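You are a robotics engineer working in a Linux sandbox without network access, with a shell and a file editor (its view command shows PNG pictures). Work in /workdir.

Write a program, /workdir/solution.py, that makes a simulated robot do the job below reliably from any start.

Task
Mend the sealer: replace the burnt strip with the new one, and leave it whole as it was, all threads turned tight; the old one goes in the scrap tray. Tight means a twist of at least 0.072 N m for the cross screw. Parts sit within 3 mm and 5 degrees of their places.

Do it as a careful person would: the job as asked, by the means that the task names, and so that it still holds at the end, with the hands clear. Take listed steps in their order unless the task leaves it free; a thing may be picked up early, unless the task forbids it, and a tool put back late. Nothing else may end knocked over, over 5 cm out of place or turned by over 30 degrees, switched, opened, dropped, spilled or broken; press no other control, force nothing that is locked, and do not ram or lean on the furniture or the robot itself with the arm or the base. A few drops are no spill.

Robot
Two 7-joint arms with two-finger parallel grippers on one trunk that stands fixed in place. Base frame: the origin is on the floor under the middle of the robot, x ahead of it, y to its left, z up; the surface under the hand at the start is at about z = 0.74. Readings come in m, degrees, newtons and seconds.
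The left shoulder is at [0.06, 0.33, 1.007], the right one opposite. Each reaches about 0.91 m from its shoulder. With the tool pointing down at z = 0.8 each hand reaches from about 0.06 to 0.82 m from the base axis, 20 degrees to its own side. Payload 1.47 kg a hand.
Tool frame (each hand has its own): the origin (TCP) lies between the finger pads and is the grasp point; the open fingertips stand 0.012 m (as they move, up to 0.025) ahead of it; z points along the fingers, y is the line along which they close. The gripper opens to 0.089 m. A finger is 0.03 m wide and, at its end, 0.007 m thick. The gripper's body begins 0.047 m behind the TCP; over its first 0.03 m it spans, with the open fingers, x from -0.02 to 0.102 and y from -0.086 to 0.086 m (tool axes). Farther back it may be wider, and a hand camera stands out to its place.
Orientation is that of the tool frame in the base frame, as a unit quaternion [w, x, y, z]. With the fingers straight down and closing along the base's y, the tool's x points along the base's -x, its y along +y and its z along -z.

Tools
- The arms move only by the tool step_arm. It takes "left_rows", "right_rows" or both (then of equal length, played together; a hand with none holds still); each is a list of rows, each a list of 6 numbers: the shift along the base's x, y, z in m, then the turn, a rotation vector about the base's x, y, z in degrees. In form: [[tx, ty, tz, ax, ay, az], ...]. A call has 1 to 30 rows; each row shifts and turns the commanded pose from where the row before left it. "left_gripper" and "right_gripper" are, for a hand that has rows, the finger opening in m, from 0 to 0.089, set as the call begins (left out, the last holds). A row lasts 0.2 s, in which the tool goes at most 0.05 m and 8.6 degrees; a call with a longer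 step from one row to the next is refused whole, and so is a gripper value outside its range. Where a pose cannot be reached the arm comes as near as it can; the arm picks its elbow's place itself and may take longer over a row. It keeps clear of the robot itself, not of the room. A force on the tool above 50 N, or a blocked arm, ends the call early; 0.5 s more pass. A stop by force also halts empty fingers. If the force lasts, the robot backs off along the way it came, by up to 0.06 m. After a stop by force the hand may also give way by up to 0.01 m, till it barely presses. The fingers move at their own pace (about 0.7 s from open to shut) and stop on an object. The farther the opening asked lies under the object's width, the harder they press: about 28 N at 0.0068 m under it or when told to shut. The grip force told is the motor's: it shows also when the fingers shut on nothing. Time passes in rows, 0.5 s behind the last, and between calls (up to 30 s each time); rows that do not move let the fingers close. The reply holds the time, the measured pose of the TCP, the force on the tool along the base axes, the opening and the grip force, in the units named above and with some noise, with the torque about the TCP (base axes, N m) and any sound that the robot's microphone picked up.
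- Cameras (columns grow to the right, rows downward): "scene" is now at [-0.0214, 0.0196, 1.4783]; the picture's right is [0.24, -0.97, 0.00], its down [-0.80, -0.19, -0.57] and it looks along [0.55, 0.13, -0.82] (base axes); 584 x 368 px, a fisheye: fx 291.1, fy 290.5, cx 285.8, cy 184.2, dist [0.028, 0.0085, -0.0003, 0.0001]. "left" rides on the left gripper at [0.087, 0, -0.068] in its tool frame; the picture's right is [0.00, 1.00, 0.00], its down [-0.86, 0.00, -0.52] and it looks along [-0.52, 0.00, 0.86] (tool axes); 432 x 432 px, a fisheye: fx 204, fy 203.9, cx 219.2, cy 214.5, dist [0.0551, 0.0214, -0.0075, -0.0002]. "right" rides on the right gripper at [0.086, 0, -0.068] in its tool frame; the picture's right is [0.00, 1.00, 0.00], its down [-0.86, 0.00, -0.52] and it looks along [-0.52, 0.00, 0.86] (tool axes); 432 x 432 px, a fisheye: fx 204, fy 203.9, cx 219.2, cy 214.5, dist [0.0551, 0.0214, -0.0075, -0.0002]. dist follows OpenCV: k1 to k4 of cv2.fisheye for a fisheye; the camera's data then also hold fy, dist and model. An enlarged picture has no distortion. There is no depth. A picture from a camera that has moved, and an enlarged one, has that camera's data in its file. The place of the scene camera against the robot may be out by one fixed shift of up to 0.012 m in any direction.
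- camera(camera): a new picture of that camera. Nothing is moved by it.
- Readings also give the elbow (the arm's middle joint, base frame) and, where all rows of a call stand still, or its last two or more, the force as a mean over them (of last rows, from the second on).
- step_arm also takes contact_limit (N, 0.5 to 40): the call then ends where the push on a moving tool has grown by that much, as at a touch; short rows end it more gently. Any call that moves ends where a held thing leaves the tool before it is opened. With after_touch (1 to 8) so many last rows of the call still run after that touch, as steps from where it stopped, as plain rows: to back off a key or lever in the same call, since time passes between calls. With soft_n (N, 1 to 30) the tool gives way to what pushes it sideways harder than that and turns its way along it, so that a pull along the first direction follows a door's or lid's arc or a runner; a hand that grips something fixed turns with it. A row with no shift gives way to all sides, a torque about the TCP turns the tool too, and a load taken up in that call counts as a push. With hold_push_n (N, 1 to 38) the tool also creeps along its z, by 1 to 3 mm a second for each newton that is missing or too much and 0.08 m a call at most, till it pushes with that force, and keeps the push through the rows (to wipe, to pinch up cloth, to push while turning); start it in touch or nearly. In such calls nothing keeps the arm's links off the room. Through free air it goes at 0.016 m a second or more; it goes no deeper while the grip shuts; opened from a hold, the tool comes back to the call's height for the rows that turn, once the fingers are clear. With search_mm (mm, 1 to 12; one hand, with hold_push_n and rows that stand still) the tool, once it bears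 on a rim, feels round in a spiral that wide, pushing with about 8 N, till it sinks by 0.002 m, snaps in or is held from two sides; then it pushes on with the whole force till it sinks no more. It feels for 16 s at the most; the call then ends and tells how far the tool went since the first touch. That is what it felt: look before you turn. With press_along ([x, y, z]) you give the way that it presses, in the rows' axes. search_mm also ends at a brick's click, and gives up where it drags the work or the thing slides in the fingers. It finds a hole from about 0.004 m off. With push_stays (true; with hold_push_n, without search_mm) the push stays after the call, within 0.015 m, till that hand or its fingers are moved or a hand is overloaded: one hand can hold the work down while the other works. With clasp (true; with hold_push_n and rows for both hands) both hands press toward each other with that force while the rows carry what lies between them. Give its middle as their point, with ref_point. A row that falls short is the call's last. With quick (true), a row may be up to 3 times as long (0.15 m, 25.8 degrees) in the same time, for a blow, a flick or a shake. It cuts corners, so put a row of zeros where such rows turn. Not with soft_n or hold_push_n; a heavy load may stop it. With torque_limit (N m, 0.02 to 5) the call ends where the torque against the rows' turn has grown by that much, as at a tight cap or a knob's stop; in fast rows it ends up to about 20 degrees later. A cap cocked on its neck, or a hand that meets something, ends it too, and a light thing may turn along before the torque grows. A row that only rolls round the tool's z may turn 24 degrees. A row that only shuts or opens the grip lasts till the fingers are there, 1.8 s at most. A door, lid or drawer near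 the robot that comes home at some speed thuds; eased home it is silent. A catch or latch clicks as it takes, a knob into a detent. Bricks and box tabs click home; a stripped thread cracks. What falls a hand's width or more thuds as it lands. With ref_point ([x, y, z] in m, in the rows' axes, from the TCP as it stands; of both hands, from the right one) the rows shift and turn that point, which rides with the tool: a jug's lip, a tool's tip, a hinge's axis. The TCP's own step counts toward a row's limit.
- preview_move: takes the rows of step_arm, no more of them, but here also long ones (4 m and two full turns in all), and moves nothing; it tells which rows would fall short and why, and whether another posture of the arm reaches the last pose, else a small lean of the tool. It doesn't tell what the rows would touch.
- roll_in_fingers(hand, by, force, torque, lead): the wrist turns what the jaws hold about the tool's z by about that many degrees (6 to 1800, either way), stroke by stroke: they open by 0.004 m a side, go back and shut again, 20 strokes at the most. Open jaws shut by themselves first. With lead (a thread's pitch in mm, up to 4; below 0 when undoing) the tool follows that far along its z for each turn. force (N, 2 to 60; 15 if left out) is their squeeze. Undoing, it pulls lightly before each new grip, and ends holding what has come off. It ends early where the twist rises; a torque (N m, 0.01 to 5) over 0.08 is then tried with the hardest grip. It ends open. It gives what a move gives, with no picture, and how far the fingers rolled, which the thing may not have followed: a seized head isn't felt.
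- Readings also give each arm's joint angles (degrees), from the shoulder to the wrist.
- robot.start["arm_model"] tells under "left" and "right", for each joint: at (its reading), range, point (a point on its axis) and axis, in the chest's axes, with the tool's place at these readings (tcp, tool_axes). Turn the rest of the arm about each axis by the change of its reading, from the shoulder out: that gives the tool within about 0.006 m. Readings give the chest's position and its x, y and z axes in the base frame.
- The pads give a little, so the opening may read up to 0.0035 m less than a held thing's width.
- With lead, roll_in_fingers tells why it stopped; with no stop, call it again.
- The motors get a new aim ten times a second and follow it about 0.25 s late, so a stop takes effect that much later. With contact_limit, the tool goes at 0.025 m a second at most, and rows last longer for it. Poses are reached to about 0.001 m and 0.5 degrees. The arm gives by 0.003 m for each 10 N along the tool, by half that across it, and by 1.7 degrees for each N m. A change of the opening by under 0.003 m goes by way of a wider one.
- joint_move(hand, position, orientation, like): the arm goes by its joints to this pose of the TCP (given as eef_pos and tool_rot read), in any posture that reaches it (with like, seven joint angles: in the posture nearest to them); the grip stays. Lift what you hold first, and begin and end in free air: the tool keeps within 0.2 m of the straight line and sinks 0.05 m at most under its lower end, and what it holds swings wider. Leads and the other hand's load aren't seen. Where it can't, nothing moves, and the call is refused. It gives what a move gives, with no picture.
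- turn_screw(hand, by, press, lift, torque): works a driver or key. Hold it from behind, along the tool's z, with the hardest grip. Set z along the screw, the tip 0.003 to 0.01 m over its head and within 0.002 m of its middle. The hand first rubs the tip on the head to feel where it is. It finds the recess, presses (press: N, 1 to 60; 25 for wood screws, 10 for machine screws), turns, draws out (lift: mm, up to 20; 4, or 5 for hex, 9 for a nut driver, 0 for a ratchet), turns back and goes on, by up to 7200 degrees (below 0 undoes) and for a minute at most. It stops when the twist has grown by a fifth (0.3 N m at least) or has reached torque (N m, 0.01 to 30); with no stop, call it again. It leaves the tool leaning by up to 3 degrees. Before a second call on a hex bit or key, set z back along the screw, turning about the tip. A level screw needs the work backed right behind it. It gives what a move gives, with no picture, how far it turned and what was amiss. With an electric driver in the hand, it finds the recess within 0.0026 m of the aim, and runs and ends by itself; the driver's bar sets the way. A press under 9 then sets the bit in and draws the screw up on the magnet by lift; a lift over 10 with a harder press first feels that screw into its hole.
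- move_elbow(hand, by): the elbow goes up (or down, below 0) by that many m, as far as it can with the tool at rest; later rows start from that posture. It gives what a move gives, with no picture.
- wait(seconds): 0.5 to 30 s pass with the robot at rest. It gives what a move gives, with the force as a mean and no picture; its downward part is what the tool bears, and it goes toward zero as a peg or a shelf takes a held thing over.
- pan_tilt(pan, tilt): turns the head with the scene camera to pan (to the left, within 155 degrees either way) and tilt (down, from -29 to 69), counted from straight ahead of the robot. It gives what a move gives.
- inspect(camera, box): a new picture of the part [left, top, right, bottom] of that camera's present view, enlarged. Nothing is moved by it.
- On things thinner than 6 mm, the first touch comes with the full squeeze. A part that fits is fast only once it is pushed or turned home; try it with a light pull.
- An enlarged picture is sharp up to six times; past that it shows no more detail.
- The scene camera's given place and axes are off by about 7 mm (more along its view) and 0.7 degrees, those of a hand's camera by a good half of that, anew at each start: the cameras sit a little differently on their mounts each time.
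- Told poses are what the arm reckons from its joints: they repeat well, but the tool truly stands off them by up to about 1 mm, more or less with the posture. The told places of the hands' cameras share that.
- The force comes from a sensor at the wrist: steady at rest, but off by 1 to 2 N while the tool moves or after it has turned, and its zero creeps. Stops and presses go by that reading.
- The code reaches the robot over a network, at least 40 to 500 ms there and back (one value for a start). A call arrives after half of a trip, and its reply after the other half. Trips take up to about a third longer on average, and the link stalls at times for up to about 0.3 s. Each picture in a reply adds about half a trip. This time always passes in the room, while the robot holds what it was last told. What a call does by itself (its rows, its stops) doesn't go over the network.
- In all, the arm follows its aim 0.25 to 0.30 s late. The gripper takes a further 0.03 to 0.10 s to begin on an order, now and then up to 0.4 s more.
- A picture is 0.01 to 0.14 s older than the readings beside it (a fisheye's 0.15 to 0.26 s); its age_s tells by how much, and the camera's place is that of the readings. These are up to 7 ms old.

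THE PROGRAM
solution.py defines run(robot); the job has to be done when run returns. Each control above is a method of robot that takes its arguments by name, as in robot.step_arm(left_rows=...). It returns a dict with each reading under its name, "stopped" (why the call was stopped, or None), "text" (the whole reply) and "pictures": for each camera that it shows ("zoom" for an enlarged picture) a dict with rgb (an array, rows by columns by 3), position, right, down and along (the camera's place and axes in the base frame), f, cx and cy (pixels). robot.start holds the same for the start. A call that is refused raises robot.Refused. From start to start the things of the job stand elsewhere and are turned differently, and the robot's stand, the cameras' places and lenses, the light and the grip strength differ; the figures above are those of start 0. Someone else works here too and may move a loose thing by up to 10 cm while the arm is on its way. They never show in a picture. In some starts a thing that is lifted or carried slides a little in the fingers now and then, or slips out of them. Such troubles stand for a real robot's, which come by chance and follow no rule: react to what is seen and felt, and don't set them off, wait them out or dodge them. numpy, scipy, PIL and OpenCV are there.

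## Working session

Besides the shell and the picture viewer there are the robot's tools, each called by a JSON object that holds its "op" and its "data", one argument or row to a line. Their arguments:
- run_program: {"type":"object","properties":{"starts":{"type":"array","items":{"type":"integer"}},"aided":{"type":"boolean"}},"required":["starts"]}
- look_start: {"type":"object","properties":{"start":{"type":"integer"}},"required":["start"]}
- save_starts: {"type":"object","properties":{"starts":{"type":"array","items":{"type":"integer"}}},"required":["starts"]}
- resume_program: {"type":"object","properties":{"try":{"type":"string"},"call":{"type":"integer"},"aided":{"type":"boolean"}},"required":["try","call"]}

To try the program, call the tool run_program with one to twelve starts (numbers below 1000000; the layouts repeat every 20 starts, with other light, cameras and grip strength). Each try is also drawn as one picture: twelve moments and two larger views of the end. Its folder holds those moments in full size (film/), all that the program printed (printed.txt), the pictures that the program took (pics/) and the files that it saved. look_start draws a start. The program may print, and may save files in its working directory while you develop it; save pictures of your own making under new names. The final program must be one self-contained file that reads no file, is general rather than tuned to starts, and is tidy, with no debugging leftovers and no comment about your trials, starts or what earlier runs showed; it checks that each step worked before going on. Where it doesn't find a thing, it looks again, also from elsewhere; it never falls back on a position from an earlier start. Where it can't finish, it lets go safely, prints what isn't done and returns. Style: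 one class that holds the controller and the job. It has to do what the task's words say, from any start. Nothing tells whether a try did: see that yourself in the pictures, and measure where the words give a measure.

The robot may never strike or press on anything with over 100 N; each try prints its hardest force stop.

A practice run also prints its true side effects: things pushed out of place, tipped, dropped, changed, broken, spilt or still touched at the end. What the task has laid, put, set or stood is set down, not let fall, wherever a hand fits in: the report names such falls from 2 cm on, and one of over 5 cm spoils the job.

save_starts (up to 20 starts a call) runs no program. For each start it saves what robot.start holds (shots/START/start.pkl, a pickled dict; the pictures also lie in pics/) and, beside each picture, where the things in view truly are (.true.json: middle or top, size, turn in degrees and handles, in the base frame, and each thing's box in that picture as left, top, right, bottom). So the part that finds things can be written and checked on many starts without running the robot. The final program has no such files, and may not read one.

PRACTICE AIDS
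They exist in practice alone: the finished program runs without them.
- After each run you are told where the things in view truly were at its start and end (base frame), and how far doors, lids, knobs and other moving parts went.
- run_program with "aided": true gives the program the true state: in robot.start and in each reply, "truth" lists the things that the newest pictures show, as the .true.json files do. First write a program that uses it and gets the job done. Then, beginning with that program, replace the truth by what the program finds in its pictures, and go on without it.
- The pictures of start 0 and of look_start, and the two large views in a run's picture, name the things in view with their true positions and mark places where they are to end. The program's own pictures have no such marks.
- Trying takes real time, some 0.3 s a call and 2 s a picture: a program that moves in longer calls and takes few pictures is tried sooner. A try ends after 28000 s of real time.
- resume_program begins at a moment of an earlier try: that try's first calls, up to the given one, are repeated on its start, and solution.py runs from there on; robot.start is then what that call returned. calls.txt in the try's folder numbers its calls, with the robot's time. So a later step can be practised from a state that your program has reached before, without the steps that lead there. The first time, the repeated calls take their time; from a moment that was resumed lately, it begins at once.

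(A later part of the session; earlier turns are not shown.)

View /tmp/o.png

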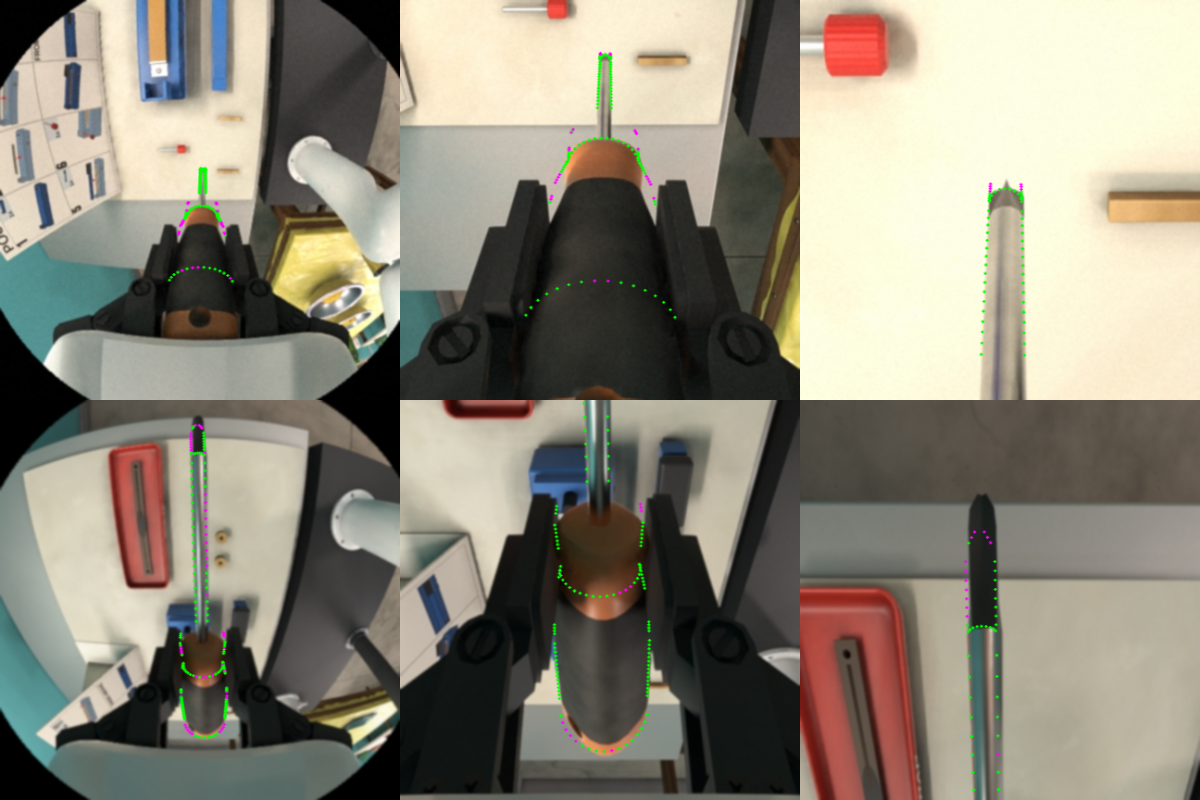

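```bash
cd /workdir && ls && wc -l head.py vis.py parts.py job.py devjob.py && cat head.py && head -c 28000 job.py
```

```text
audit.py
build.sh
caltest.py
devjob.py
devlib.py
dims.py
dv.py
fit1.pkl
fit1.py
fit2.pkl
fit2.py
fit3.py
fit4.py
fm.py
head.py
hs.py
job.py
job_v1.py
job_v2.py
kin.py
lg.py
mont.py
parts.py
parts_v1.py
pics
run.sh
runs
sh.py
shots
solution.py
sp.py
start0
t0.py
t_cal.py
t_search.py
v
vis.py
vis_v1.py
   10 head.py
  435 vis.py
  128 parts.py
  854 job.py
  100 devjob.py
 1527 total
"""Mends the pouch sealer: swaps the burnt strip for the new one and puts the sealer together again.

Things are found by their colours and outlines, then measured by fitting models of their edges to
enlarged pictures. Each is measured before it is gripped, in the fingers, and after it is let go.
"""
from contextlib import suppress
from functools import partial
from itertools import cycle
from types import SimpleNamespace



# ---------------------------------------------------------------- the job

BOARD_TOP = 0.752
SIDE = {"left": 1, "right": -1}
OTHER = {"left": "right", "right": "left"}
DOWN = turn(y=180)
POSTURE = [62, -60, -28, 120, -30, 110, -58]
TWIST = 0.12
TRIES = 6

# How far a thing may lie from where it is believed to be, in its own axes (mm, degrees): as a rule, and at most.
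AT_REST = (4, 4, 0.7, 0.25, 0, 3), (15, 15, 0, 0, 0, 6)
ASKEW = (4, 4, 4, 2, 4, 3), (14, 14, 16, 12, 0, 6)
STEADY = (1.2, 1.2, 0.5, 0.12, 0, 0.15), (3, 3, 0, 0, 0, 0)
IN_HOLE = (0.4, 0.4, 3, 0, 0, 0), (0, 0, 5, 0, 0, 0)
FROM_AFAR = (10, 10, 10, 0.7, 0.7, 3), (40, 24, 0, 0, 0, 5)
IN_FINGERS = (3, 0.4, 2, 0.7, 2, 0.7), (12, 0, 12, 3, 10, 3)

# Where things are laid down meanwhile: x and y (mm) and the turn, in the sealer's axes.
PARKING = {"pin": (-20, 275, -90), "arm": (-105, 0, 0), "cover": (92, 0, 0), "driver": (-110, -380, 0),
           "new strip": (-155, 0, 0), "burnt strip": (-155, 0, 0), "left screw": (90, 0, 0), "right screw": (90, 0, 0)}

# The driver: where the hands meet over the sealer, and the left hand's grip on it from behind.
MEETING = shift(0, -0.02, 1.04) @ turn(z=180) @ turn(x=-45)
FROM_BEHIND = shift(y=-24 * MM) @ turn(x=-90)
BIT = shift(y=152.5 * MM)


class Job:
    """Holds the controller and does the job. A step that goes wrong raises RuntimeError and is tried anew."""

    def __init__(self, robot):
        self.robot = robot
        self.things = {name: SimpleNamespace(name=name, kind=model, pose=None, hand=None, grip=None, last=None,
                                             rested=None, proper=True, doubt=STEADY if name == "body" else AT_REST)
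                       for name, model in KINDS.items()}
        self.reading, self.tool = {}, {}
        self.note(robot.start)
        self.aim = dict(self.tool)
        self.cameras = {name: make_view(picture) for name, picture in robot.start["pictures"].items()}
        self.mount = {hand: inv(self.tool[hand]) @ self.cameras[hand]["told"] for hand in SIDE}
        self.shoulder = {hand: np.add(robot.start["chest position"], robot.start["arm_model"][hand]["point"][0])
                         for hand in SIDE}
        self.correction = {}
        self.threaded = {"right screw": THREAD_TURN, "left screw": THREAD_TURN}
        self.blocked = []
        self.pans = cycle((0, 14, -14))
        self.driver_home = None

    def steps(self):
        return [("find the sealer", self.find_sealer),
                ("pull the hinge pin", lambda: self.park("left", "pin", "left")),
                ("lift off the arm", lambda: self.park("left", "arm", "left")),
                ("find the tools", self.find_tools),
                ("lay the new strip ready", lambda: self.park("left", "new strip", "right")),
                ("take out the right screw", lambda: self.take_out("right screw", "right holder")),
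                ("take out the left screw", lambda: self.take_out("left screw", "left holder")),
                ("lift off the cover", lambda: self.park("right", "cover", "right")),
                ("lay the burnt strip in the scrap tray", self.scrap),
                ("set the new strip on its pegs", lambda: self.install("right", "new strip")),
                ("set the cover on", lambda: self.install("right", "cover")),
                ("set the left screw in", lambda: self.install("right", "left screw")),
                ("set the right screw in", lambda: self.install("right", "right screw")),
                ("tighten the left screw", lambda: self.tighten("left screw")),
                ("tighten the right screw", lambda: self.tighten("right screw")),
                ("put the driver back", self.put_driver_back),
                ("set the arm in its fork", lambda: self.install("left", "arm")),
                ("push the hinge pin in", lambda: self.install("left", "pin")),
                ("clear the hands", self.clear_hands)]

    def run(self):
        steps = self.steps()
        for number, (title, step) in enumerate(steps):
            trouble = self.attempt(title, step)
            if trouble:
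                self.let_go()
                print(f"Gave up: {trouble}. Not done: {'; '.join(title for title, _ in steps[number:])}.")
                return
        print("The sealer is mended.")

    def attempt(self, title, step):
        """Tries a step a few times; gives the last trouble, or None once it has worked."""
        trouble = None
        for _ in range(TRIES):
            try:
                if trouble:
                    self.recover()
                step()
                return None
            except (RuntimeError, self.robot.Refused) as error:
                trouble = str(error)
                print(f"Trying to {title}: {trouble}.")
        return trouble

    # ------------------------------------------------------------ the controller

    def call(self, control, **arguments):
        reply = getattr(self.robot, control)(**arguments)
        self.note(reply)
        return reply

    def note(self, reply):
        """Takes in the readings, and notices a thing that has left the fingers."""
        self.reading.update({key: value for key, value in reply.items() if key != "pictures"})
        for hand in SIDE:
            if hand + "_eef_pos" in reply:
                pose = shift(*reply[hand + "_eef_pos"])
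                pose[:3, :3] = Rotation.from_quat(np.roll(reply[hand + "_tool_rot"], -1)).as_matrix()
                self.set_tool(hand, pose)
                thing = self.held(hand)
                if thing and self.opening(hand) < 0.45 * thing.kind.grip[0]:
                    self.lose(thing)

    def set_tool(self, hand, pose):
        self.tool[hand] = pose
        thing = self.held(hand)
        if thing:
            thing.pose = pose @ inv(thing.grip)

    def held(self, hand):
        return next((thing for thing in self.things.values() if thing.hand == hand), None)

    def lose(self, thing):
        thing.last, thing.pose, thing.hand = thing.pose, None, None

    def opening(self, hand):
        return self.reading[hand + "_opening"] / MM

    def act(self, side, control, **arguments):
        """A call that moves one hand; it must not cost either hand what it holds."""
        held = [thing for thing in self.things.values() if thing.hand]
        reply = self.call(control, **arguments)
        if reply["stopped"] or control != "step_arm" or "hold_push_n" in arguments:
            self.aim[side] = self.tool[side]
        for thing in held:
            if not thing.hand:
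                raise RuntimeError(f"the {thing.name} slipped out of the fingers")
        return reply

    def stay(self, hand, **options):
        self.act(hand, "step_arm", **{hand + "_rows": [[0.0] * 6]}, **options)

    def set_fingers(self, hand, opening):
        self.stay(hand, **{hand + "_gripper": min(opening, 89) * MM})

    def spin(self, hand, goal):
        """The turn to the goal: the long way round where the wrist cannot go the short one."""
        short = rotvec(goal @ inv(self.aim[hand]))
        now = self.swivel(hand, self.aim[hand])
        now += 360 * round((self.reading[hand + "_joint angles"][6] - POSTURE[6] - now) / 360)
        wound = abs(SIDE[hand] * (self.swivel(hand, goal) - now) - short[2]) > 180
        return short - 360 * unit(short) if wound and abs(short[2]) > 0.8 * np.linalg.norm(short) > 20 else short

    def glide(self, hand, goal, pace=0.03, touch=None):
        """A straight move by rows of 'pace' m. With 'touch' (N) it tells whether a touch has ended it.

        Rows count from the commanded pose, which the tool follows in small jumps; so that pose is tracked.
        """
        way, spin = goal[:3, 3] - self.aim[hand][:3, 3], self.spin(hand, goal)
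        count = int(max(np.linalg.norm(way) / pace, np.linalg.norm(spin) / min(400 * pace, 7))) + 1
        row = [float(value) for value in np.r_[way, spin] / count]
        options = {"contact_limit": touch} if touch else {}
        for done in range(0, count, 30):
            stop = self.act(hand, "step_arm", **{hand + "_rows": [row] * min(30, count - done)}, **options)["stopped"]
            if stop and "held thing" in stop:
                return self.glide(hand, goal, pace, touch)
            if stop and touch and "force" in stop:
                return True
            if stop:
                raise RuntimeError(f"the {hand} arm stopped ({stop})")
        miss = apart(goal, self.tool[hand])
        if np.linalg.norm(miss[:3]) > 6 or np.linalg.norm(miss[3:]) > 4:
            self.aim[hand] = self.tool[hand]
            raise RuntimeError(f"the {hand} arm fell short of its aim")
        self.aim[hand] = nudge(goal, 0.25 * miss)
        return False

    def pull(self, hand, goal):
        """A slow move with a limited force, tried a few times; tells whether it got there."""
        return not all(self.glide(hand, goal, 0.004, touch=13) for _ in range(4))

    def back_off(self, hand, by):
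        if not self.pull(hand, self.aim[hand] @ shift(z=-by)):
            raise RuntimeError(f"the {hand} hand is held fast")

    def bumps(self, points, margin, but=()):
        return any(touches(apply(inv(thing.pose), points), thing.kind.form, margin) for thing in self.things.values()
                   if thing.pose is not None and thing.name not in but)

    def travel(self, hand, goal):
        """Goes to the goal on a straight line, whose ends are raised no more than it takes to clear everything."""
        start, thing = self.aim[hand], self.held(hand)
        points = filling(gripper(self.opening(hand), camera=True))
        if thing:
            points = np.vstack([points, apply(inv(thing.grip), filling(thing.kind.form))])
        way, spin = goal[:3, 3] - start[:3, 3], self.spin(hand, goal)

        def clear(heights):
            for share in np.linspace(0, 1, 3 + int(np.linalg.norm(way) / 0.02 + np.linalg.norm(spin) / 8)):
                pose = turn(*spin * share) @ start
                pose[:3, 3] = *(start[:2, 3] + way[:2] * share), np.interp(share, (0, 1), heights)
                placed = apply(pose, points)
                if placed[:, 2].min() < BOARD_TOP + 0.04 or self.bumps(placed, 0.012, [thing.name] if thing else []):
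                    return False
            return True

        if np.linalg.norm(way[:2]) > 0.004 or np.linalg.norm(spin) > 3:
            heights = np.array([start[2, 3], goal[2, 3]])
            while heights.min() < 1.15 and not clear(heights):
                heights = np.maximum(heights, heights.min() + 0.01)
            if heights[0] > start[2, 3]:
                self.glide(hand, raised(start, heights[0] - start[2, 3]), 0.015)
            self.glide(hand, raised(goal, heights[1] - goal[2, 3]))
        if np.abs(apart(self.aim[hand], goal)).max() > 0.7 and self.glide(hand, goal, 0.005, touch=8):
            raise RuntimeError(f"the {hand} hand has met something on its way")

    def relax(self, hand, goal):
        """Travels to a goal in free air, and there brings the elbow back out if it has wandered."""
        self.travel(hand, goal)
        if not 20 < self.reading[hand + "_joint angles"][0] < 100:
            like = [*POSTURE[:6], float(POSTURE[6] + self.swivel(hand, goal))]
            quaternion = np.roll(Rotation.from_matrix(goal[:3, :3]).as_quat(), 1).tolist()
            with suppress(self.robot.Refused):
                self.act(hand, "joint_move", hand=hand, position=goal[:3, 3].tolist(), orientation=quaternion, like=like)

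    def stand_by(self, hand):
        """Takes a hand out of the way; what it holds stays over the board."""
        if self.held(hand):
            self.travel(hand, self.on_board(-60, 350 * SIDE[hand], 90 * SIDE[hand], 240) @ DOWN)
        else:
            self.relax(hand, shift(0.33, 0.5 * SIDE[hand], 1.05) @ turn(z=90 * SIDE[hand]) @ DOWN)

    @staticmethod
    def swivel(hand, pose):
        """How far the wrist has to turn from its usual stand, in which the camera is on the inner side."""
        return (SIDE[hand] * heading(pose) + 40) % 360 - 130

    def reaches(self, hand, pose):
        x, y, z = apply(pose, (0, 0, -0.27)) - self.shoulder[hand]
        return (np.hypot(x, y) > 0.195 and np.linalg.norm([x, y, max(z, 0.2)]) < 0.72
                and -SIDE[hand] * y < 2.7 * x and -100 < self.swivel(hand, pose) < 200)

    def on_board(self, x, y, angle=0.0, z=0.0):
        """A pose on the board, from mm and degrees in the sealer's axes."""
        return self.things["body"].pose @ shift(x * MM, y * MM, (z - DECK_HEIGHT) * MM) @ turn(z=angle)

    # ------------------------------------------------------------ seeing

    def camera_pose(self, camera):
        told = self.tool[camera] @ self.mount[camera] if camera in SIDE else self.cameras[camera]["told"]
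        return nudge(told, self.correction.get(camera, np.zeros(6)))

    def snap(self, camera, point=None, size=None):
        """A picture: the whole view, or an enlarged one of 'size' m round a point (None if out of view)."""
        if point is None:
            view = self.cameras[camera] = make_view(self.call("camera", camera=camera)["pictures"][camera])
        else:
            whole, near = self.cameras[camera], apply(inv(self.camera_pose(camera)), point)
            middle, (rows, columns) = project(whole, near), whole["image"].shape[:2]
            if near[2] < 0.02 or not inside(whole, middle, 8):
                return None
            half = np.clip(whole["lens"]["f"] * size / 2 / np.linalg.norm(near), 30, 0.33 * rows)
            middle = np.clip(middle, half, (columns - half, rows - half))
            box = [int(value) for value in np.r_[middle - half, middle + half]]
            view = make_view(self.call("inspect", camera=camera, box=box)["pictures"]["zoom"])
        if camera in SIDE:
            self.set_tool(camera, view["told"] @ inv(self.mount[camera]))
        view["pose"] = self.camera_pose(camera)
        view["hands"] = [(gripper(self.opening(hand), hand != camera), self.tool[hand]) for hand in SIDE]
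        return view

    def covers(self, view, but, margin=0.0):
        """What may hide a thing in a view: the hands and the other things."""
        others = [(thing.kind.form, thing.pose, margin - 0.3 * MM) for thing in self.things.values()
                  if thing.pose is not None and thing is not but]
        hands = [(form, pose, margin + 0.3 * MM) for form, pose in view["hands"]]
        return [(form, inv(view["pose"]) @ pose, grown) for form, pose, grown in hands + others]

    def look(self, hand, *things):
        """Enlarged pictures of the things' telling spots, and the whole view if a thing is long."""
        views = [self.snap(hand)] if any(len(thing.kind.spots) > 1 for thing in things) else []
        palm = gripper(89)["solids"][:1]
        for thing in things:
            for *spot, size in thing.kind.spots:
                point = apply(thing.pose, np.multiply(spot, MM))
                if not hidden(apply(inv(self.tool[hand]), [point]), self.mount[hand][:3, 3], palm, 0)[0]:
                    views.append(self.snap(hand, point, size * MM))
        return [view for view in views if view]

    def match(self, thing, views, doubt, span):
        """The pose near the believed one in which a thing best matches the views, and its mark.

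        A picture tells depth poorly, so a thing whose height is well known keeps it, and its tilt.
        """
        terms = [(view, thing.kind.form, inv(view["pose"]) @ thing.pose, self.covers(view, thing)) for view in views]
        by, mark = best_nudge(terms, doubt, span)
        pose = thing.pose @ by
        if doubt[2] < 1 and not thing.hand:
            pose[:3, :3] = (turn(z=rotvec(pose @ inv(thing.pose))[2]) @ thing.pose)[:3, :3]
            pose[2, 3] = thing.pose[2, 3]
        return pose, mark

    def measure(self, thing, views, doubt=None):
        """Brings a thing's pose up to date; tells whether it was seen."""
        doubt = doubt or thing.doubt
        if thing.hand:
            doubt = (np.reshape(IN_FINGERS, (4, 3)) @ np.round(np.abs(thing.grip[:3, :3])).T).reshape(2, 6)
        pose, mark = self.match(thing, views, *doubt)
        if mark < PASSABLE:
            return False
        if thing.hand:
            thing.grip = inv(pose) @ self.tool[thing.hand]
        self.move(thing, pose)
        return True

    def insist(self, thing, views, doubt=None):
        if not self.measure(thing, views, doubt):
            raise RuntimeError(f"the {thing.name} cannot be made out")

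    def move(self, thing, pose):
        """Corrects a thing's pose; what is on the sealer or fixed beside it follows the sealer's."""
        if thing.name == "body":
            for name in PLACES:
                part = self.things[name]
                if not part.hand and self.in_place(part, 7):
                    part.pose = pose @ inv(thing.pose) @ part.pose
            self.things["fixtures"].pose = pose
        thing.pose = pose

    def in_place(self, thing, within):
        if thing.pose is None:
            return False
        place = self.things["body"].pose @ PLACES[thing.name]
        ways = either_way(place) if thing.kind.grip[3] == 0 else [place]
        offs = [np.linalg.norm(np.reshape(apart(way, thing.pose), (2, 3)), axis=1) for way in ways]
        return any(off[0] < within and off[1] < 2 + within for off in offs)

    def guesses(self, thing, views, supports):
        """Where the views suggest that a thing lies on one of the supports: its footing there, likeliest first."""
        model, found = thing.kind, []
        cell = np.clip(min(half for _, half, _, _ in model.paint) / 6, 1.5, 4)
        for support, area in supports:
            for view in filter(None, views):
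                level, covers = raised(support, model.top * MM), self.covers(view, thing, 0.005)
                found += [(score, support @ shift(x, y) @ turn(z=angle))
                          for score, x, y, angle in sightings(view, model.paint, level, area, cell, covers)]
        found.sort(key=lambda one: -one[0])
        return [footing for score, footing in found[:5] if score > max(0.45, 0.6 * found[0][0])]

    def spot(self, thing, hand, point):
        """Looks for a thing under a hand: where it last lay, then wherever something looks like it."""
        def poses():
            if thing.rested is not None and np.linalg.norm((thing.rested[:3, 3] - point)[:2]) < 0.15:
                yield thing.rested
            views = [self.snap(hand, point + (x, y, 0), 0.2) for x in (-0.07, 0.07) for y in (-0.07, 0.07)
                     ] if thing.kind.length < 30 else [self.snap(hand)]
            supports = [(self.on_board(0, 0), BOARD), (self.things["body"].pose, DECK)]
            for footing in self.guesses(thing, views, supports[:1 + (thing.rested is not None)]):
                yield from (footing @ lie for lie in thing.kind.lies)

        best, tried = (None, FOUND, AT_REST), []
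        for doubt, starts in ((AT_REST, poses()), (ASKEW, tried)):
            for start in starts if best[1] < SURE else ():
                thing.pose = start
                if doubt is AT_REST and thing.rested is not None and len(tried) < 4:
                    tried.append(start)
                view = self.snap(hand, start[:3, 3], (1.3 * thing.kind.length + 50) * MM)
                thing.pose, mark = self.match(thing, [view] if view else [], *doubt)
                if mark > 0.4:
                    pose, mark = self.match(thing, self.look(hand, thing), *doubt)
                    if mark > best[1] and self.plausible(thing, pose):
                        best = pose, mark, doubt
                if best[1] >= SURE:
                    break
        thing.pose, _, thing.doubt = best
        return thing.pose is not None

    def plausible(self, thing, pose):
        """A thing can lie where it lay before, but not in the board or in another thing."""
        if thing.rested is not None and np.linalg.norm(apart(thing.rested, pose)[:3]) < 12:
            return True
        points = apply(pose, filling(thing.kind.form, 0.6))
        return points[:, 2].min() > BOARD_TOP - 0.003 and not self.bumps(points, -0.001, [thing.name])

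    def places_to_look(self, thing):
        """Where a thing was last, where the head's camera suspects it, and then the whole board."""
        if thing.last is not None:
            yield thing.last
        if any(colour in COLOURS for colour, *_ in thing.kind.paint):
            self.clear_hands()
            yield from self.guesses(thing, self.overview(), [(self.on_board(0, 0), BOARD)])[:3]
        yield from (self.on_board(x, y) for x in (-100, 110) for y in (300, 100, -100, -300))

    def overview(self):
        return [self.snap("scene", (0.45, y, BOARD_TOP), 0.62) for y in (0.02, -0.23, 0.27)]

    def search(self, thing):
        """Finds a thing whose place is not known, with a hand's camera from above."""
        try:
            for place in self.places_to_look(thing) if thing.pose is None else ():
                spot = np.clip(apart(self.things["body"].pose, place)[:2], (-120, -380), (110, 330))
                point = self.on_board(*spot)[:3, 3]
                goals = {hand: shift(*point + (0, 0, 0.33 if self.held(hand) else 0.24)) @ turn(z=90 * side) @ DOWN
                         for hand, side in SIDE.items()}
                hand = min(SIDE, key=lambda one: (not self.reaches(one, goals[one]), bool(self.held(one)),
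                                                  one not in self.correction, -SIDE[one] * point[1]))
                self.prepare(hand)
                self.travel(hand, goals[hand])
                if self.spot(thing, hand, point):
                    return
        except RuntimeError:
            thing.pose = None
            raise
        if thing.pose is None:
            raise RuntimeError(f"the {thing.name} is nowhere to be seen")

    def find_sealer(self):
        sealer, body = self.things["sealer"], self.things["body"]
        for thing in self.things.values():
            thing.pose = None
        self.clear_hands()
        self.call("pan_tilt", pan=next(self.pans), tilt=56)
        self.snap("scene")
        found = []
        for footing in self.guesses(sealer, self.overview(), [(shift(z=BOARD_TOP), ((200, 850), (-500, 500)))])[:2]:
            view = self.snap("scene", footing[:3, 3], 0.48)
            for lie in sealer.kind.lies if view else ():
                sealer.pose = footing @ lie
                found.append(self.match(sealer, [view], *FROM_AFAR))
        sealer.pose = None
        pose, mark = max(found, key=lambda one: one[1], default=(None, 0))
        if mark < 0.35:
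            raise RuntimeError("the sealer is nowhere to be seen")
        body.pose = shift(*pose[:2, 3], BOARD_TOP) @ turn(z=heading(pose)) @ body.kind.lies[0]
        for name in set(PLACES) - {"new strip"}:
            self.things[name].pose = body.pose @ PLACES[name]
        self.move(body, body.pose)
        self.prepare("left")
        for name in PLACES:
            self.things[name].rested = self.things[name].pose
        self.search(self.things["new strip"])

    def find_tools(self):
        self.prepare("right")
        for name in ("tray", "driver", "left holder", "right holder"):
            self.search(self.things[name])
        self.driver_home = self.things["driver"].pose

    def calibrate(self, hand):
        """Finds how a hand's camera truly sits, from its fingers and from the sealer seen from three sides."""
        body, side, mount = self.things["body"], SIDE[hand], self.mount[hand]
        rough, fingers, terms, offsets = body.pose, [], [], []

        def seen(numbers, view, station):
            """The numbers: the camera's error, the sealer's, and the arm's at each station."""
            sealer = nudge(rough, numbers[6:12] + numbers[12 + 6 * station:18 + 6 * station])
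            return inv(nudge(view["told"], numbers[:6])) @ sealer

        self.travel(hand, self.on_board(-90, 200 * side, 90 * side, 190) @ DOWN)
        for opening in (89, 50):
            self.set_fingers(hand, opening)
            view = self.snap(hand, apply(self.tool[hand], (0, 0, 0.01)), (opening + 50) * MM)
            fingers += 2 * [(view, finger_edges(self.opening(hand)))]
        by, _ = best_nudge([(view, form, inv(mount), []) for view, form in fingers],
                           (4, 4, 6, 0, 0, 0), (10, 10, 16, 0, 0, 0))
        self.correction[hand] = apart(mount, inv(by) @ mount)
        for station, (x, y, angle) in enumerate(((0, -60, 90), (0, 200, 90), (0, 140, 0), (-20, 140, 180))):
            self.travel(hand, self.on_board(x, y * side, angle * side, 190) @ DOWN)
            views = self.look(hand, body)
            for span in ((25, 25, 0, 0, 0, 0), (6, 6, 4, 0, 0, 0)):
                self.move(body, self.match(body, views, (8, 8, 3, 0.5, 0.5, 1), span)[0])
            offsets += list(apart(rough, body.pose))
            terms += [(view, body.kind.form, partial(seen, view=view, station=station), self.covers(view, body))
                      for view in views]
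            self.move(body, rough)
        terms += [(view, form, lambda numbers: inv(nudge(mount, numbers[:6])), []) for view, form in fingers]
        doubt = [4, 4, 7, 0.5, 0.5, 0.5, 15, 15, 1, 0, 0, 1.5] + [0.6, 0.6, 0.6, 0.1, 0.1, 0.1] * 4
        numbers, mark = adjust(terms, doubt, (2, 2, 1.5, 1, 0.6, 0.4), np.r_[self.correction[hand], [0] * 6, offsets])
        if mark < PASSABLE:
            raise RuntimeError(f"the {hand} camera's views of the sealer disagree")
        self.correction[hand] = numbers[:6]
        self.move(body, nudge(rough, numbers[6:12]))

    def prepare(self, hand):
        """Makes a hand ready to work: the other one out of its way, its camera calibrated."""
        self.stand_by(OTHER[hand])
        if hand not in self.correction:
            try:
                self.calibrate(hand)
            except RuntimeError:
                self.correction.pop(hand, None)
                raise

    # ------------------------------------------------------------ picking and placing

    def choose_grip(self, hand, thing, proper):
        """The tool's pose in the thing's axes for a grip from above, or None if the hand cannot get there.

        A proper grip is the one to fit the thing with; any other serves to lay it elsewhere.
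        """
        width, along, tips, side = thing.kind.grip
        if side == 0:
            side = -SIDE[hand]
            if abs(heading(thing.pose)) > 90:
                thing.pose = thing.pose @ turn(z=180)
        slides = (0, 15, -15, 30, -30, 50, -50) if thing.kind.length > 150 and thing.name != "driver" else (0,)
        stands = [(0, 0)] if proper else [(lean, flip) for lean in (0, 25, -25) for flip in (0, 180)]
        grips = [shift(0, (along * side + slide) * MM, (tips + 0.2 * abs(lean)) * MM) @ turn(z=flip - 90 * side)
                 @ DOWN @ turn(y=lean) @ shift(z=-fingertips(width) * MM) for lean, flip in stands for slide in slides]
        grips = [grip for grip in grips if (thing.pose @ grip)[2, 2] < -0.75 and self.reaches(hand, thing.pose @ grip)]
        points = filling(gripper(width + 0.7 * thing.kind.play, camera=True))
        roomy = (grip for grip in grips if not self.bumps(apply(thing.pose @ grip, points), 0, [thing.name]))
        return next(roomy, grips[0] if grips else None)

    def pick(self, hand, thing, proper=True):
        """Ends with the thing in the hand's fingers, not yet lifted."""
        for go in range(6):
            if thing.hand == hand and (thing.proper or not proper):
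                return
            self.search(thing)
            if thing.hand:
                self.park(thing.hand, thing.name, hand)
                continue
            if self.held(hand):
                self.put_driver_back()
            grip = self.choose_grip(hand, thing, proper)
            helpers = [one for one in (hand, OTHER[hand]) if self.choose_grip(one,
```

```bash
cd /workdir && tail -c +28001 job.py
```

```text
 thing, False) is not None]
            if grip is not None:
                self.prepare(hand)
                self.reach_for(hand, thing, grip, by_feel=go > 1)
                thing.proper = proper
            elif helpers:
                self.park(helpers[0], thing.name, hand)
            else:
                raise RuntimeError(f"the {thing.name} lies out of reach")
        if thing.hand != hand:
            raise RuntimeError(f"the {thing.name} could not be gripped")

    def reach_for(self, hand, thing, grip, by_feel):
        """One go at gripping a thing. It is looked at on the way down, since it may have been moved.

        By feel, the hand goes on even if the close views show too little.
        """
        width, tips = thing.kind.grip[0], thing.kind.grip[2]
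        top = max(span[2, 1] for span, _ in thing.kind.form["solids"]) - tips * MM + 0.004

        def aim(height):
            return thing.pose @ shift(z=height) @ grip

        self.travel(hand, aim(top + 0.046))
        self.set_fingers(hand, width + thing.kind.play)
        for height, play in ((top + 0.046, 15), (top, 5), (0, 4)):
            if height == 0:
                self.glide(hand, aim(top), 0.004)
            goal = aim(height)
            touched = height <= top and self.glide(hand, goal, 0.004 if height else 0.0015, touch=3.5)
            blocked = touched and apart(goal, self.tool[hand])[2] < -2.5
            if touched and not blocked and width > 10:
                self.back_off(hand, 0.001)
            seen = self.measure(thing, self.look(hand, thing)) or height == 0 or (by_feel and height == top)
            if blocked or not seen or np.abs(apart(goal, aim(height))).max() > play:
                if height <= top:
                    self.back_off(hand, top + 0.02 - height)
                if not seen:
                    self.lose(thing)
                return
        self.glide(hand, aim(0) @ shift(z=apart(aim(0), self.aim[hand])[2] * MM), 0.004)
        self.set_fingers(hand, 0)
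        if abs(self.opening(hand) - width) > (1.5 if width < 10 else 4.5):
            self.set_fingers(hand, width + thing.kind.play)
            self.back_off(hand, top + 0.02)
            self.lose(thing)
            return
        thing.rested = thing.pose
        self.take_hold(hand, thing)

    def take_hold(self, hand, thing):
        """The shut fingers have drawn the thing to their middle and square to them."""
        held = inv(self.tool[hand]) @ thing.pose
        across = held[:3, 0] * np.sign(held[1, 0])
        tilt = np.degrees(np.cross(across, (0, 1, 0)))
        held = turn(*tilt) @ held
        held[1, 3] = 0
        thing.hand, thing.grip, thing.doubt = hand, inv(held), AT_REST
        self.set_tool(hand, self.tool[hand])

    def lift(self, hand, thing, proper=True):
        """Picks a thing up and draws it clear of where it was."""
        self.pick(hand, thing, proper)
        way = np.array([0, 0, 0.03 if thing.name == "arm" else 0.018])
        if thing.name == "pin":
            across, along, up = apart(self.things["body"].pose @ PLACES["pin"], thing.pose)[:3]
            if np.hypot(across, up) < 6 and along > -49:
                way = (self.things["body"].pose @ PLACES["pin"])[:3, 1] * (-50 - along) * MM
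        if not self.pull(hand, shift(*way) @ self.aim[hand]):
            if thing.name in self.threaded:
                self.threaded[thing.name] = 360
            self.release(hand, thing, thing.rested)
            raise RuntimeError(f"the {thing.name} does not come free")

    def place(self, hand, thing, base, offset, way, within=None):
        """Brings the held thing to base.pose @ offset, the last stretch from 'way' (mm, in its axes), and lets go.

        With 'within' (mm) it is a close fit: the base is measured too, and the way in is felt for if need be.
        """
        length = np.linalg.norm(way)

        def aim(share):
            return base.pose @ offset @ shift(*np.multiply(way, share * MM)) @ thing.grip

        def sight():
            views = self.look(hand, thing, *([base] if within else []))
            self.insist(thing, views)
            return not within or self.measure(base, views)

        def short():
            return apart(base.pose @ offset, thing.pose)[:3] @ way / length

        self.travel(hand, raised(aim(1), 0.035))
        seen = sight()
        self.glide(hand, raised(aim(1), 0.035), 0.01)
        if self.glide(hand, aim(1), 0.004, touch=4):
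            self.back_off(hand, 0.02)
            raise RuntimeError(f"something is in the way of the {thing.name}")
        for _ in range(3 if within else 1):
            seen = sight() or seen
            step = apart(self.aim[hand], aim(1))
            self.glide(hand, aim(1), 0.004)
            if np.abs(step).max() < 1:
                break
        if not seen:
            if base.name != "body":
                self.lose(base)
            raise RuntimeError(f"the {base.name} cannot be made out")
        self.glide(hand, aim(-(2.5 if within else 4) / length), 0.0012, touch=10 if thing.name == "pin" else 4)
        if within:
            if short() > within:
                inward = (base.pose @ offset)[:3, :3] @ way / -length
                self.stay(hand, hold_push_n=8, search_mm=3, press_along=inward.tolist())
            self.measure(thing, self.look(hand, thing))
        if short() > (within or 4):
            gap = short()
            self.pull(hand, shift(*(aim(1) - aim(gap / length))[:3, 3]) @ self.aim[hand])
            raise RuntimeError(f"the {thing.name} stopped {gap:.1f} mm short of its place")
        self.release(hand, thing, base.pose @ offset)

    def release(self, hand, thing, pose):
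        """Opens the fingers, backs away and sees that the thing lies near that pose."""
        thing.hand, thing.pose, thing.rested = None, pose, pose
        self.set_fingers(hand, thing.kind.grip[0] + min(thing.kind.play, 10))
        self.back_off(hand, 0.03)
        self.glide(hand, self.aim[hand] @ shift(z=-0.025))
        if not self.measure(thing, self.look(hand, thing)):
            self.lose(thing)
            self.search(thing)
        if np.linalg.norm((thing.pose - pose)[:3, 3]) > 0.02:
            raise RuntimeError(f"the {thing.name} is not where it was let go")

    def set_down(self, hand, thing, wish, taker=None):
        """Lays the held thing on the free spot of the board nearest to the wish; a taker must reach it there."""
        model, body = thing.kind, self.things["body"]
        outline_points = filling(model.form)
        points = np.vstack([outline_points, apply(thing.grip, filling(gripper(model.grip[0] + 16, True)))])
        ticks, (low, high) = np.arange(-0.2, 0.21, 0.01), np.transpose(BOARD)
        for x, y in sorted(((x, y) for x in ticks for y in ticks), key=lambda step: np.hypot(*step)):
            goal = shift(x, y) @ wish
            corners = apply(inv(body.pose) @ goal, outline_points)[:, :2] / MM
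            if ((corners > low + 12) & (corners < high - 12)).all() and self.reaches(hand, goal @ thing.grip) \
                    and all(np.linalg.norm(goal[:2, 3] - spot) > 0.035 for spot in self.blocked) \
                    and not self.bumps(apply(goal, points), 0.006, [thing.name]) \
                    and (not taker or self.choose_grip(taker, SimpleNamespace(name=thing.name, kind=model, pose=goal),
                                                       True) is not None):
                try:
                    return self.place(hand, thing, body, inv(body.pose) @ goal, (0, 0, 10))
                except RuntimeError as error:
                    if "in the way" in str(error) or "short of its place" in str(error):
                        self.blocked.append(goal[:2, 3])
                    raise
        raise RuntimeError(f"there is no room for the {thing.name}")

    def park(self, hand, name, taker):
        """One hand lays a thing aside, where the taker can get a proper grip on it."""
        thing = self.things[name]
        self.lift(hand, thing, proper=False)
        self.set_down(hand, thing, self.on_board(*PARKING[name]) @ thing.kind.lies[0], taker)

    # ------------------------------------------------------------ the steps

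    def take_out(self, name, holder):
        screw, holder, body = self.things[name], self.things[holder], self.things["body"]
        self.search(holder)
        self.search(screw)
        if self.threaded[name] and not screw.hand and self.in_place(screw, 8):
            self.undo(screw)
        self.lift("right", screw)
        holder.pose = shift(*(holder.pose - body.pose)[:3, 3]) @ body.pose
        self.place("right", screw, holder, np.eye(4), (0, 0, 16), 4.5)

    def scrap(self):
        thing, tray = self.things["burnt strip"], self.things["tray"]
        self.lift("right", thing)
        self.travel("right", raised(tray.pose, 0.05) @ thing.grip)
        if not self.measure(tray, [self.snap("right")]):
            self.lose(tray)
            self.search(tray)
        if abs(heading(tray.pose)) > 90:
            tray.pose = tray.pose @ turn(z=180)
        self.place("right", thing, tray, shift(z=-16 * MM), (0, 0, 10))

    def install(self, hand, name):
        thing = self.things[name]
        loose = shift(z=THREAD) if "screw" in name else np.eye(4)
        way = {"pin": (0, -48, 0), "arm": (0, -2, 28), "cover": (0, 0, 13)}.get(name, (0, 0, 10))
        self.lift(hand, thing)
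        self.place(hand, thing, self.things["body"], PLACES[name] @ loose, way, 2.2 if "screw" in name else 1.5)
        if not self.in_place(thing, 6.5 if "screw" in name else 2.3):
            raise RuntimeError(f"the {name} does not sit right")

    def hand_over(self, giver):
        """Passes the driver to the other hand: the left one holds it from behind, the right one by its neck."""
        driver, taker = self.things["driver"], OTHER[giver]
        meeting = shift(self.things["body"].pose[0, 3]) @ MEETING
        aside = shift(meeting[0, 3] - 0.03, -0.26, 1.02) @ turn(z=90) @ DOWN
        self.travel("right", aside)
        if giver == "left":
            self.sight_driver()
            grip = shift(0, max(0.028, driver.grip[1, 3] + 0.044), 0.016) @ turn(z=-90) @ DOWN
        else:
            self.insist(driver, self.look("right", driver))
            grip = FROM_BEHIND
        self.travel(giver, meeting @ driver.grip)
        self.set_fingers(taker, 58)
        self.travel(taker, driver.pose @ grip @ shift(z=-0.09))
        if self.glide(taker, driver.pose @ grip, 0.004, touch=5):
            raise RuntimeError("the hands met wrongly")
        self.set_fingers(taker, 0)
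        if not 22 < self.opening(taker) < 36:
            raise RuntimeError(f"the {taker} hand missed the driver")
        self.take_hold(taker, driver)
        self.set_fingers(giver, 58)
        self.glide(giver, self.aim[giver] @ shift(z=-0.1), 0.015)
        self.travel("right", aside)

    def fetch_driver(self):
        driver = self.things["driver"]
        if driver.hand != "left":
            self.lift("right", driver)
            self.hand_over("right")
        self.prepare("left")

    def put_driver_back(self):
        driver = self.things["driver"]
        if driver.hand == "left":
            self.hand_over("left")
        self.lift("right", driver)
        self.stand_by("left")
        self.set_down("right", driver, self.driver_home)

    def sight_driver(self):
        """Measures the driver in the left hand against the bare board; gives its lean in the fingers (degrees)."""
        driver = self.things["driver"]
        self.relax("left", self.on_board(-75, 250, 90, 340) @ DOWN)
        self.insist(driver, self.look("left", driver))
        return np.degrees(np.arccos(min(driver.grip[1, 2], 1)))

    def sight_screw(self, screw):
        """Holds the driver, well gripped, over a screw and measures that; gives how high it stands (m)."""
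        body, seat = self.things["body"], PLACES[screw.name]
        self.fetch_driver()
        if self.sight_driver() > 4.5 or self.opening("left") > 32:
            if self.opening("left") > 32:
                self.put_driver_back()
            else:
                self.hand_over("left")
            self.fetch_driver()
            self.sight_driver()
        self.travel("left", self.over_screw(screw, 0.03))
        views = self.look("left", screw, body)
        self.measure(body, views)
        screw.pose = body.pose @ seat @ shift(z=np.clip(apart(body.pose @ seat, screw.pose)[2] * MM, 0, THREAD))
        if not self.measure(screw, views, IN_HOLE):
            self.lose(screw)
            raise RuntimeError(f"the {screw.name} is not to be seen in its hole")
        screw.rested = screw.pose
        return apart(body.pose @ seat, screw.pose)[2] * MM

    def over_screw(self, screw, gap):
        """The left tool's pose, upright, that has the driver's tip that far over the screw's head."""
        upright = turn(z=heading(self.things["body"].pose) + 90) @ DOWN
        tip = (upright @ inv(self.things["driver"].grip) @ BIT)[:3, 3]
        return shift(*apply(screw.pose, (0, 0, 0.004 + gap)) - tip) @ upright

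    def drive(self, screw, by, torque):
        """One spell of turning a screw; gives why it ended and how far it turned."""
        goal = self.over_screw(screw, 0.0055)
        self.glide("left", raised(goal, 0.0145), 0.004)
        if self.glide("left", goal, 0.002, touch=4):
            self.back_off("left", 0.005)
        reply = self.act("left", "turn_screw", hand="left", by=float(by), press=10, lift=4, torque=torque)
        self.back_off("left", 0.03)
        return reply["stopped"] or "", abs(reply.get("turned") or 0)

    def undo(self, screw):
        """Turns a screw out just to its thread's end: past that it may cock and wrench the driver."""
        why = ""
        for _ in range(15):
            height = self.sight_screw(screw)
            if height > 0.75 * THREAD and (self.threaded[screw.name] < 90 or "no further" in why):
                self.threaded[screw.name] = 0
                screw.pose = self.things["body"].pose @ PLACES[screw.name] @ shift(z=THREAD)
                return
            by = max(self.threaded[screw.name], (1 - height / THREAD) * THREAD_TURN, 180)
            why, turned = self.drive(screw, -by, 0.4 if height < 0.25 * THREAD else 0.16)
            self.threaded[screw.name] = max(self.threaded[screw.name] - max(turned, 120), 1)
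        raise RuntimeError(f"the {screw.name} does not come loose")

    def tighten(self, name):
        screw, why = self.things[name], ""
        self.search(screw)
        if screw.hand or not self.in_place(screw, 8):
            self.install("right", name)
        for _ in range(15):
            height = self.sight_screw(screw)
            if why and "recess" not in why and "slid" not in why and height < 0.3 * THREAD:
                return
            why, _ = self.drive(screw, 7200, TWIST)
        raise RuntimeError(f"the {name} does not get tight")

    def clear_hands(self):
        for hand in SIDE:
            self.stand_by(hand)

    def recover(self):
        """After a trouble, an empty hand that is close to something opens and backs away."""
        for hand in SIDE:
            if not self.held(hand) and (self.tool[hand][2, 3] < BOARD_TOP + 0.17 or self.tool[hand][2, 2] > -0.9):
                self.set_fingers(hand, self.opening(hand) + 12)
                self.back_off(hand, 0.07)

    def let_go(self):
        """Sets down whatever is still held, and takes the hands away."""
        for hand in SIDE:
            thing = self.held(hand)
            if thing and thing.name == "driver":
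                self.attempt("put the driver back", self.put_driver_back)
            elif thing:
                self.attempt(f"set down the {thing.name}", partial(self.park, hand, thing.name, None))
        self.attempt("clear the hands", self.clear_hands)


def run(robot):
    Job(robot).run()
```

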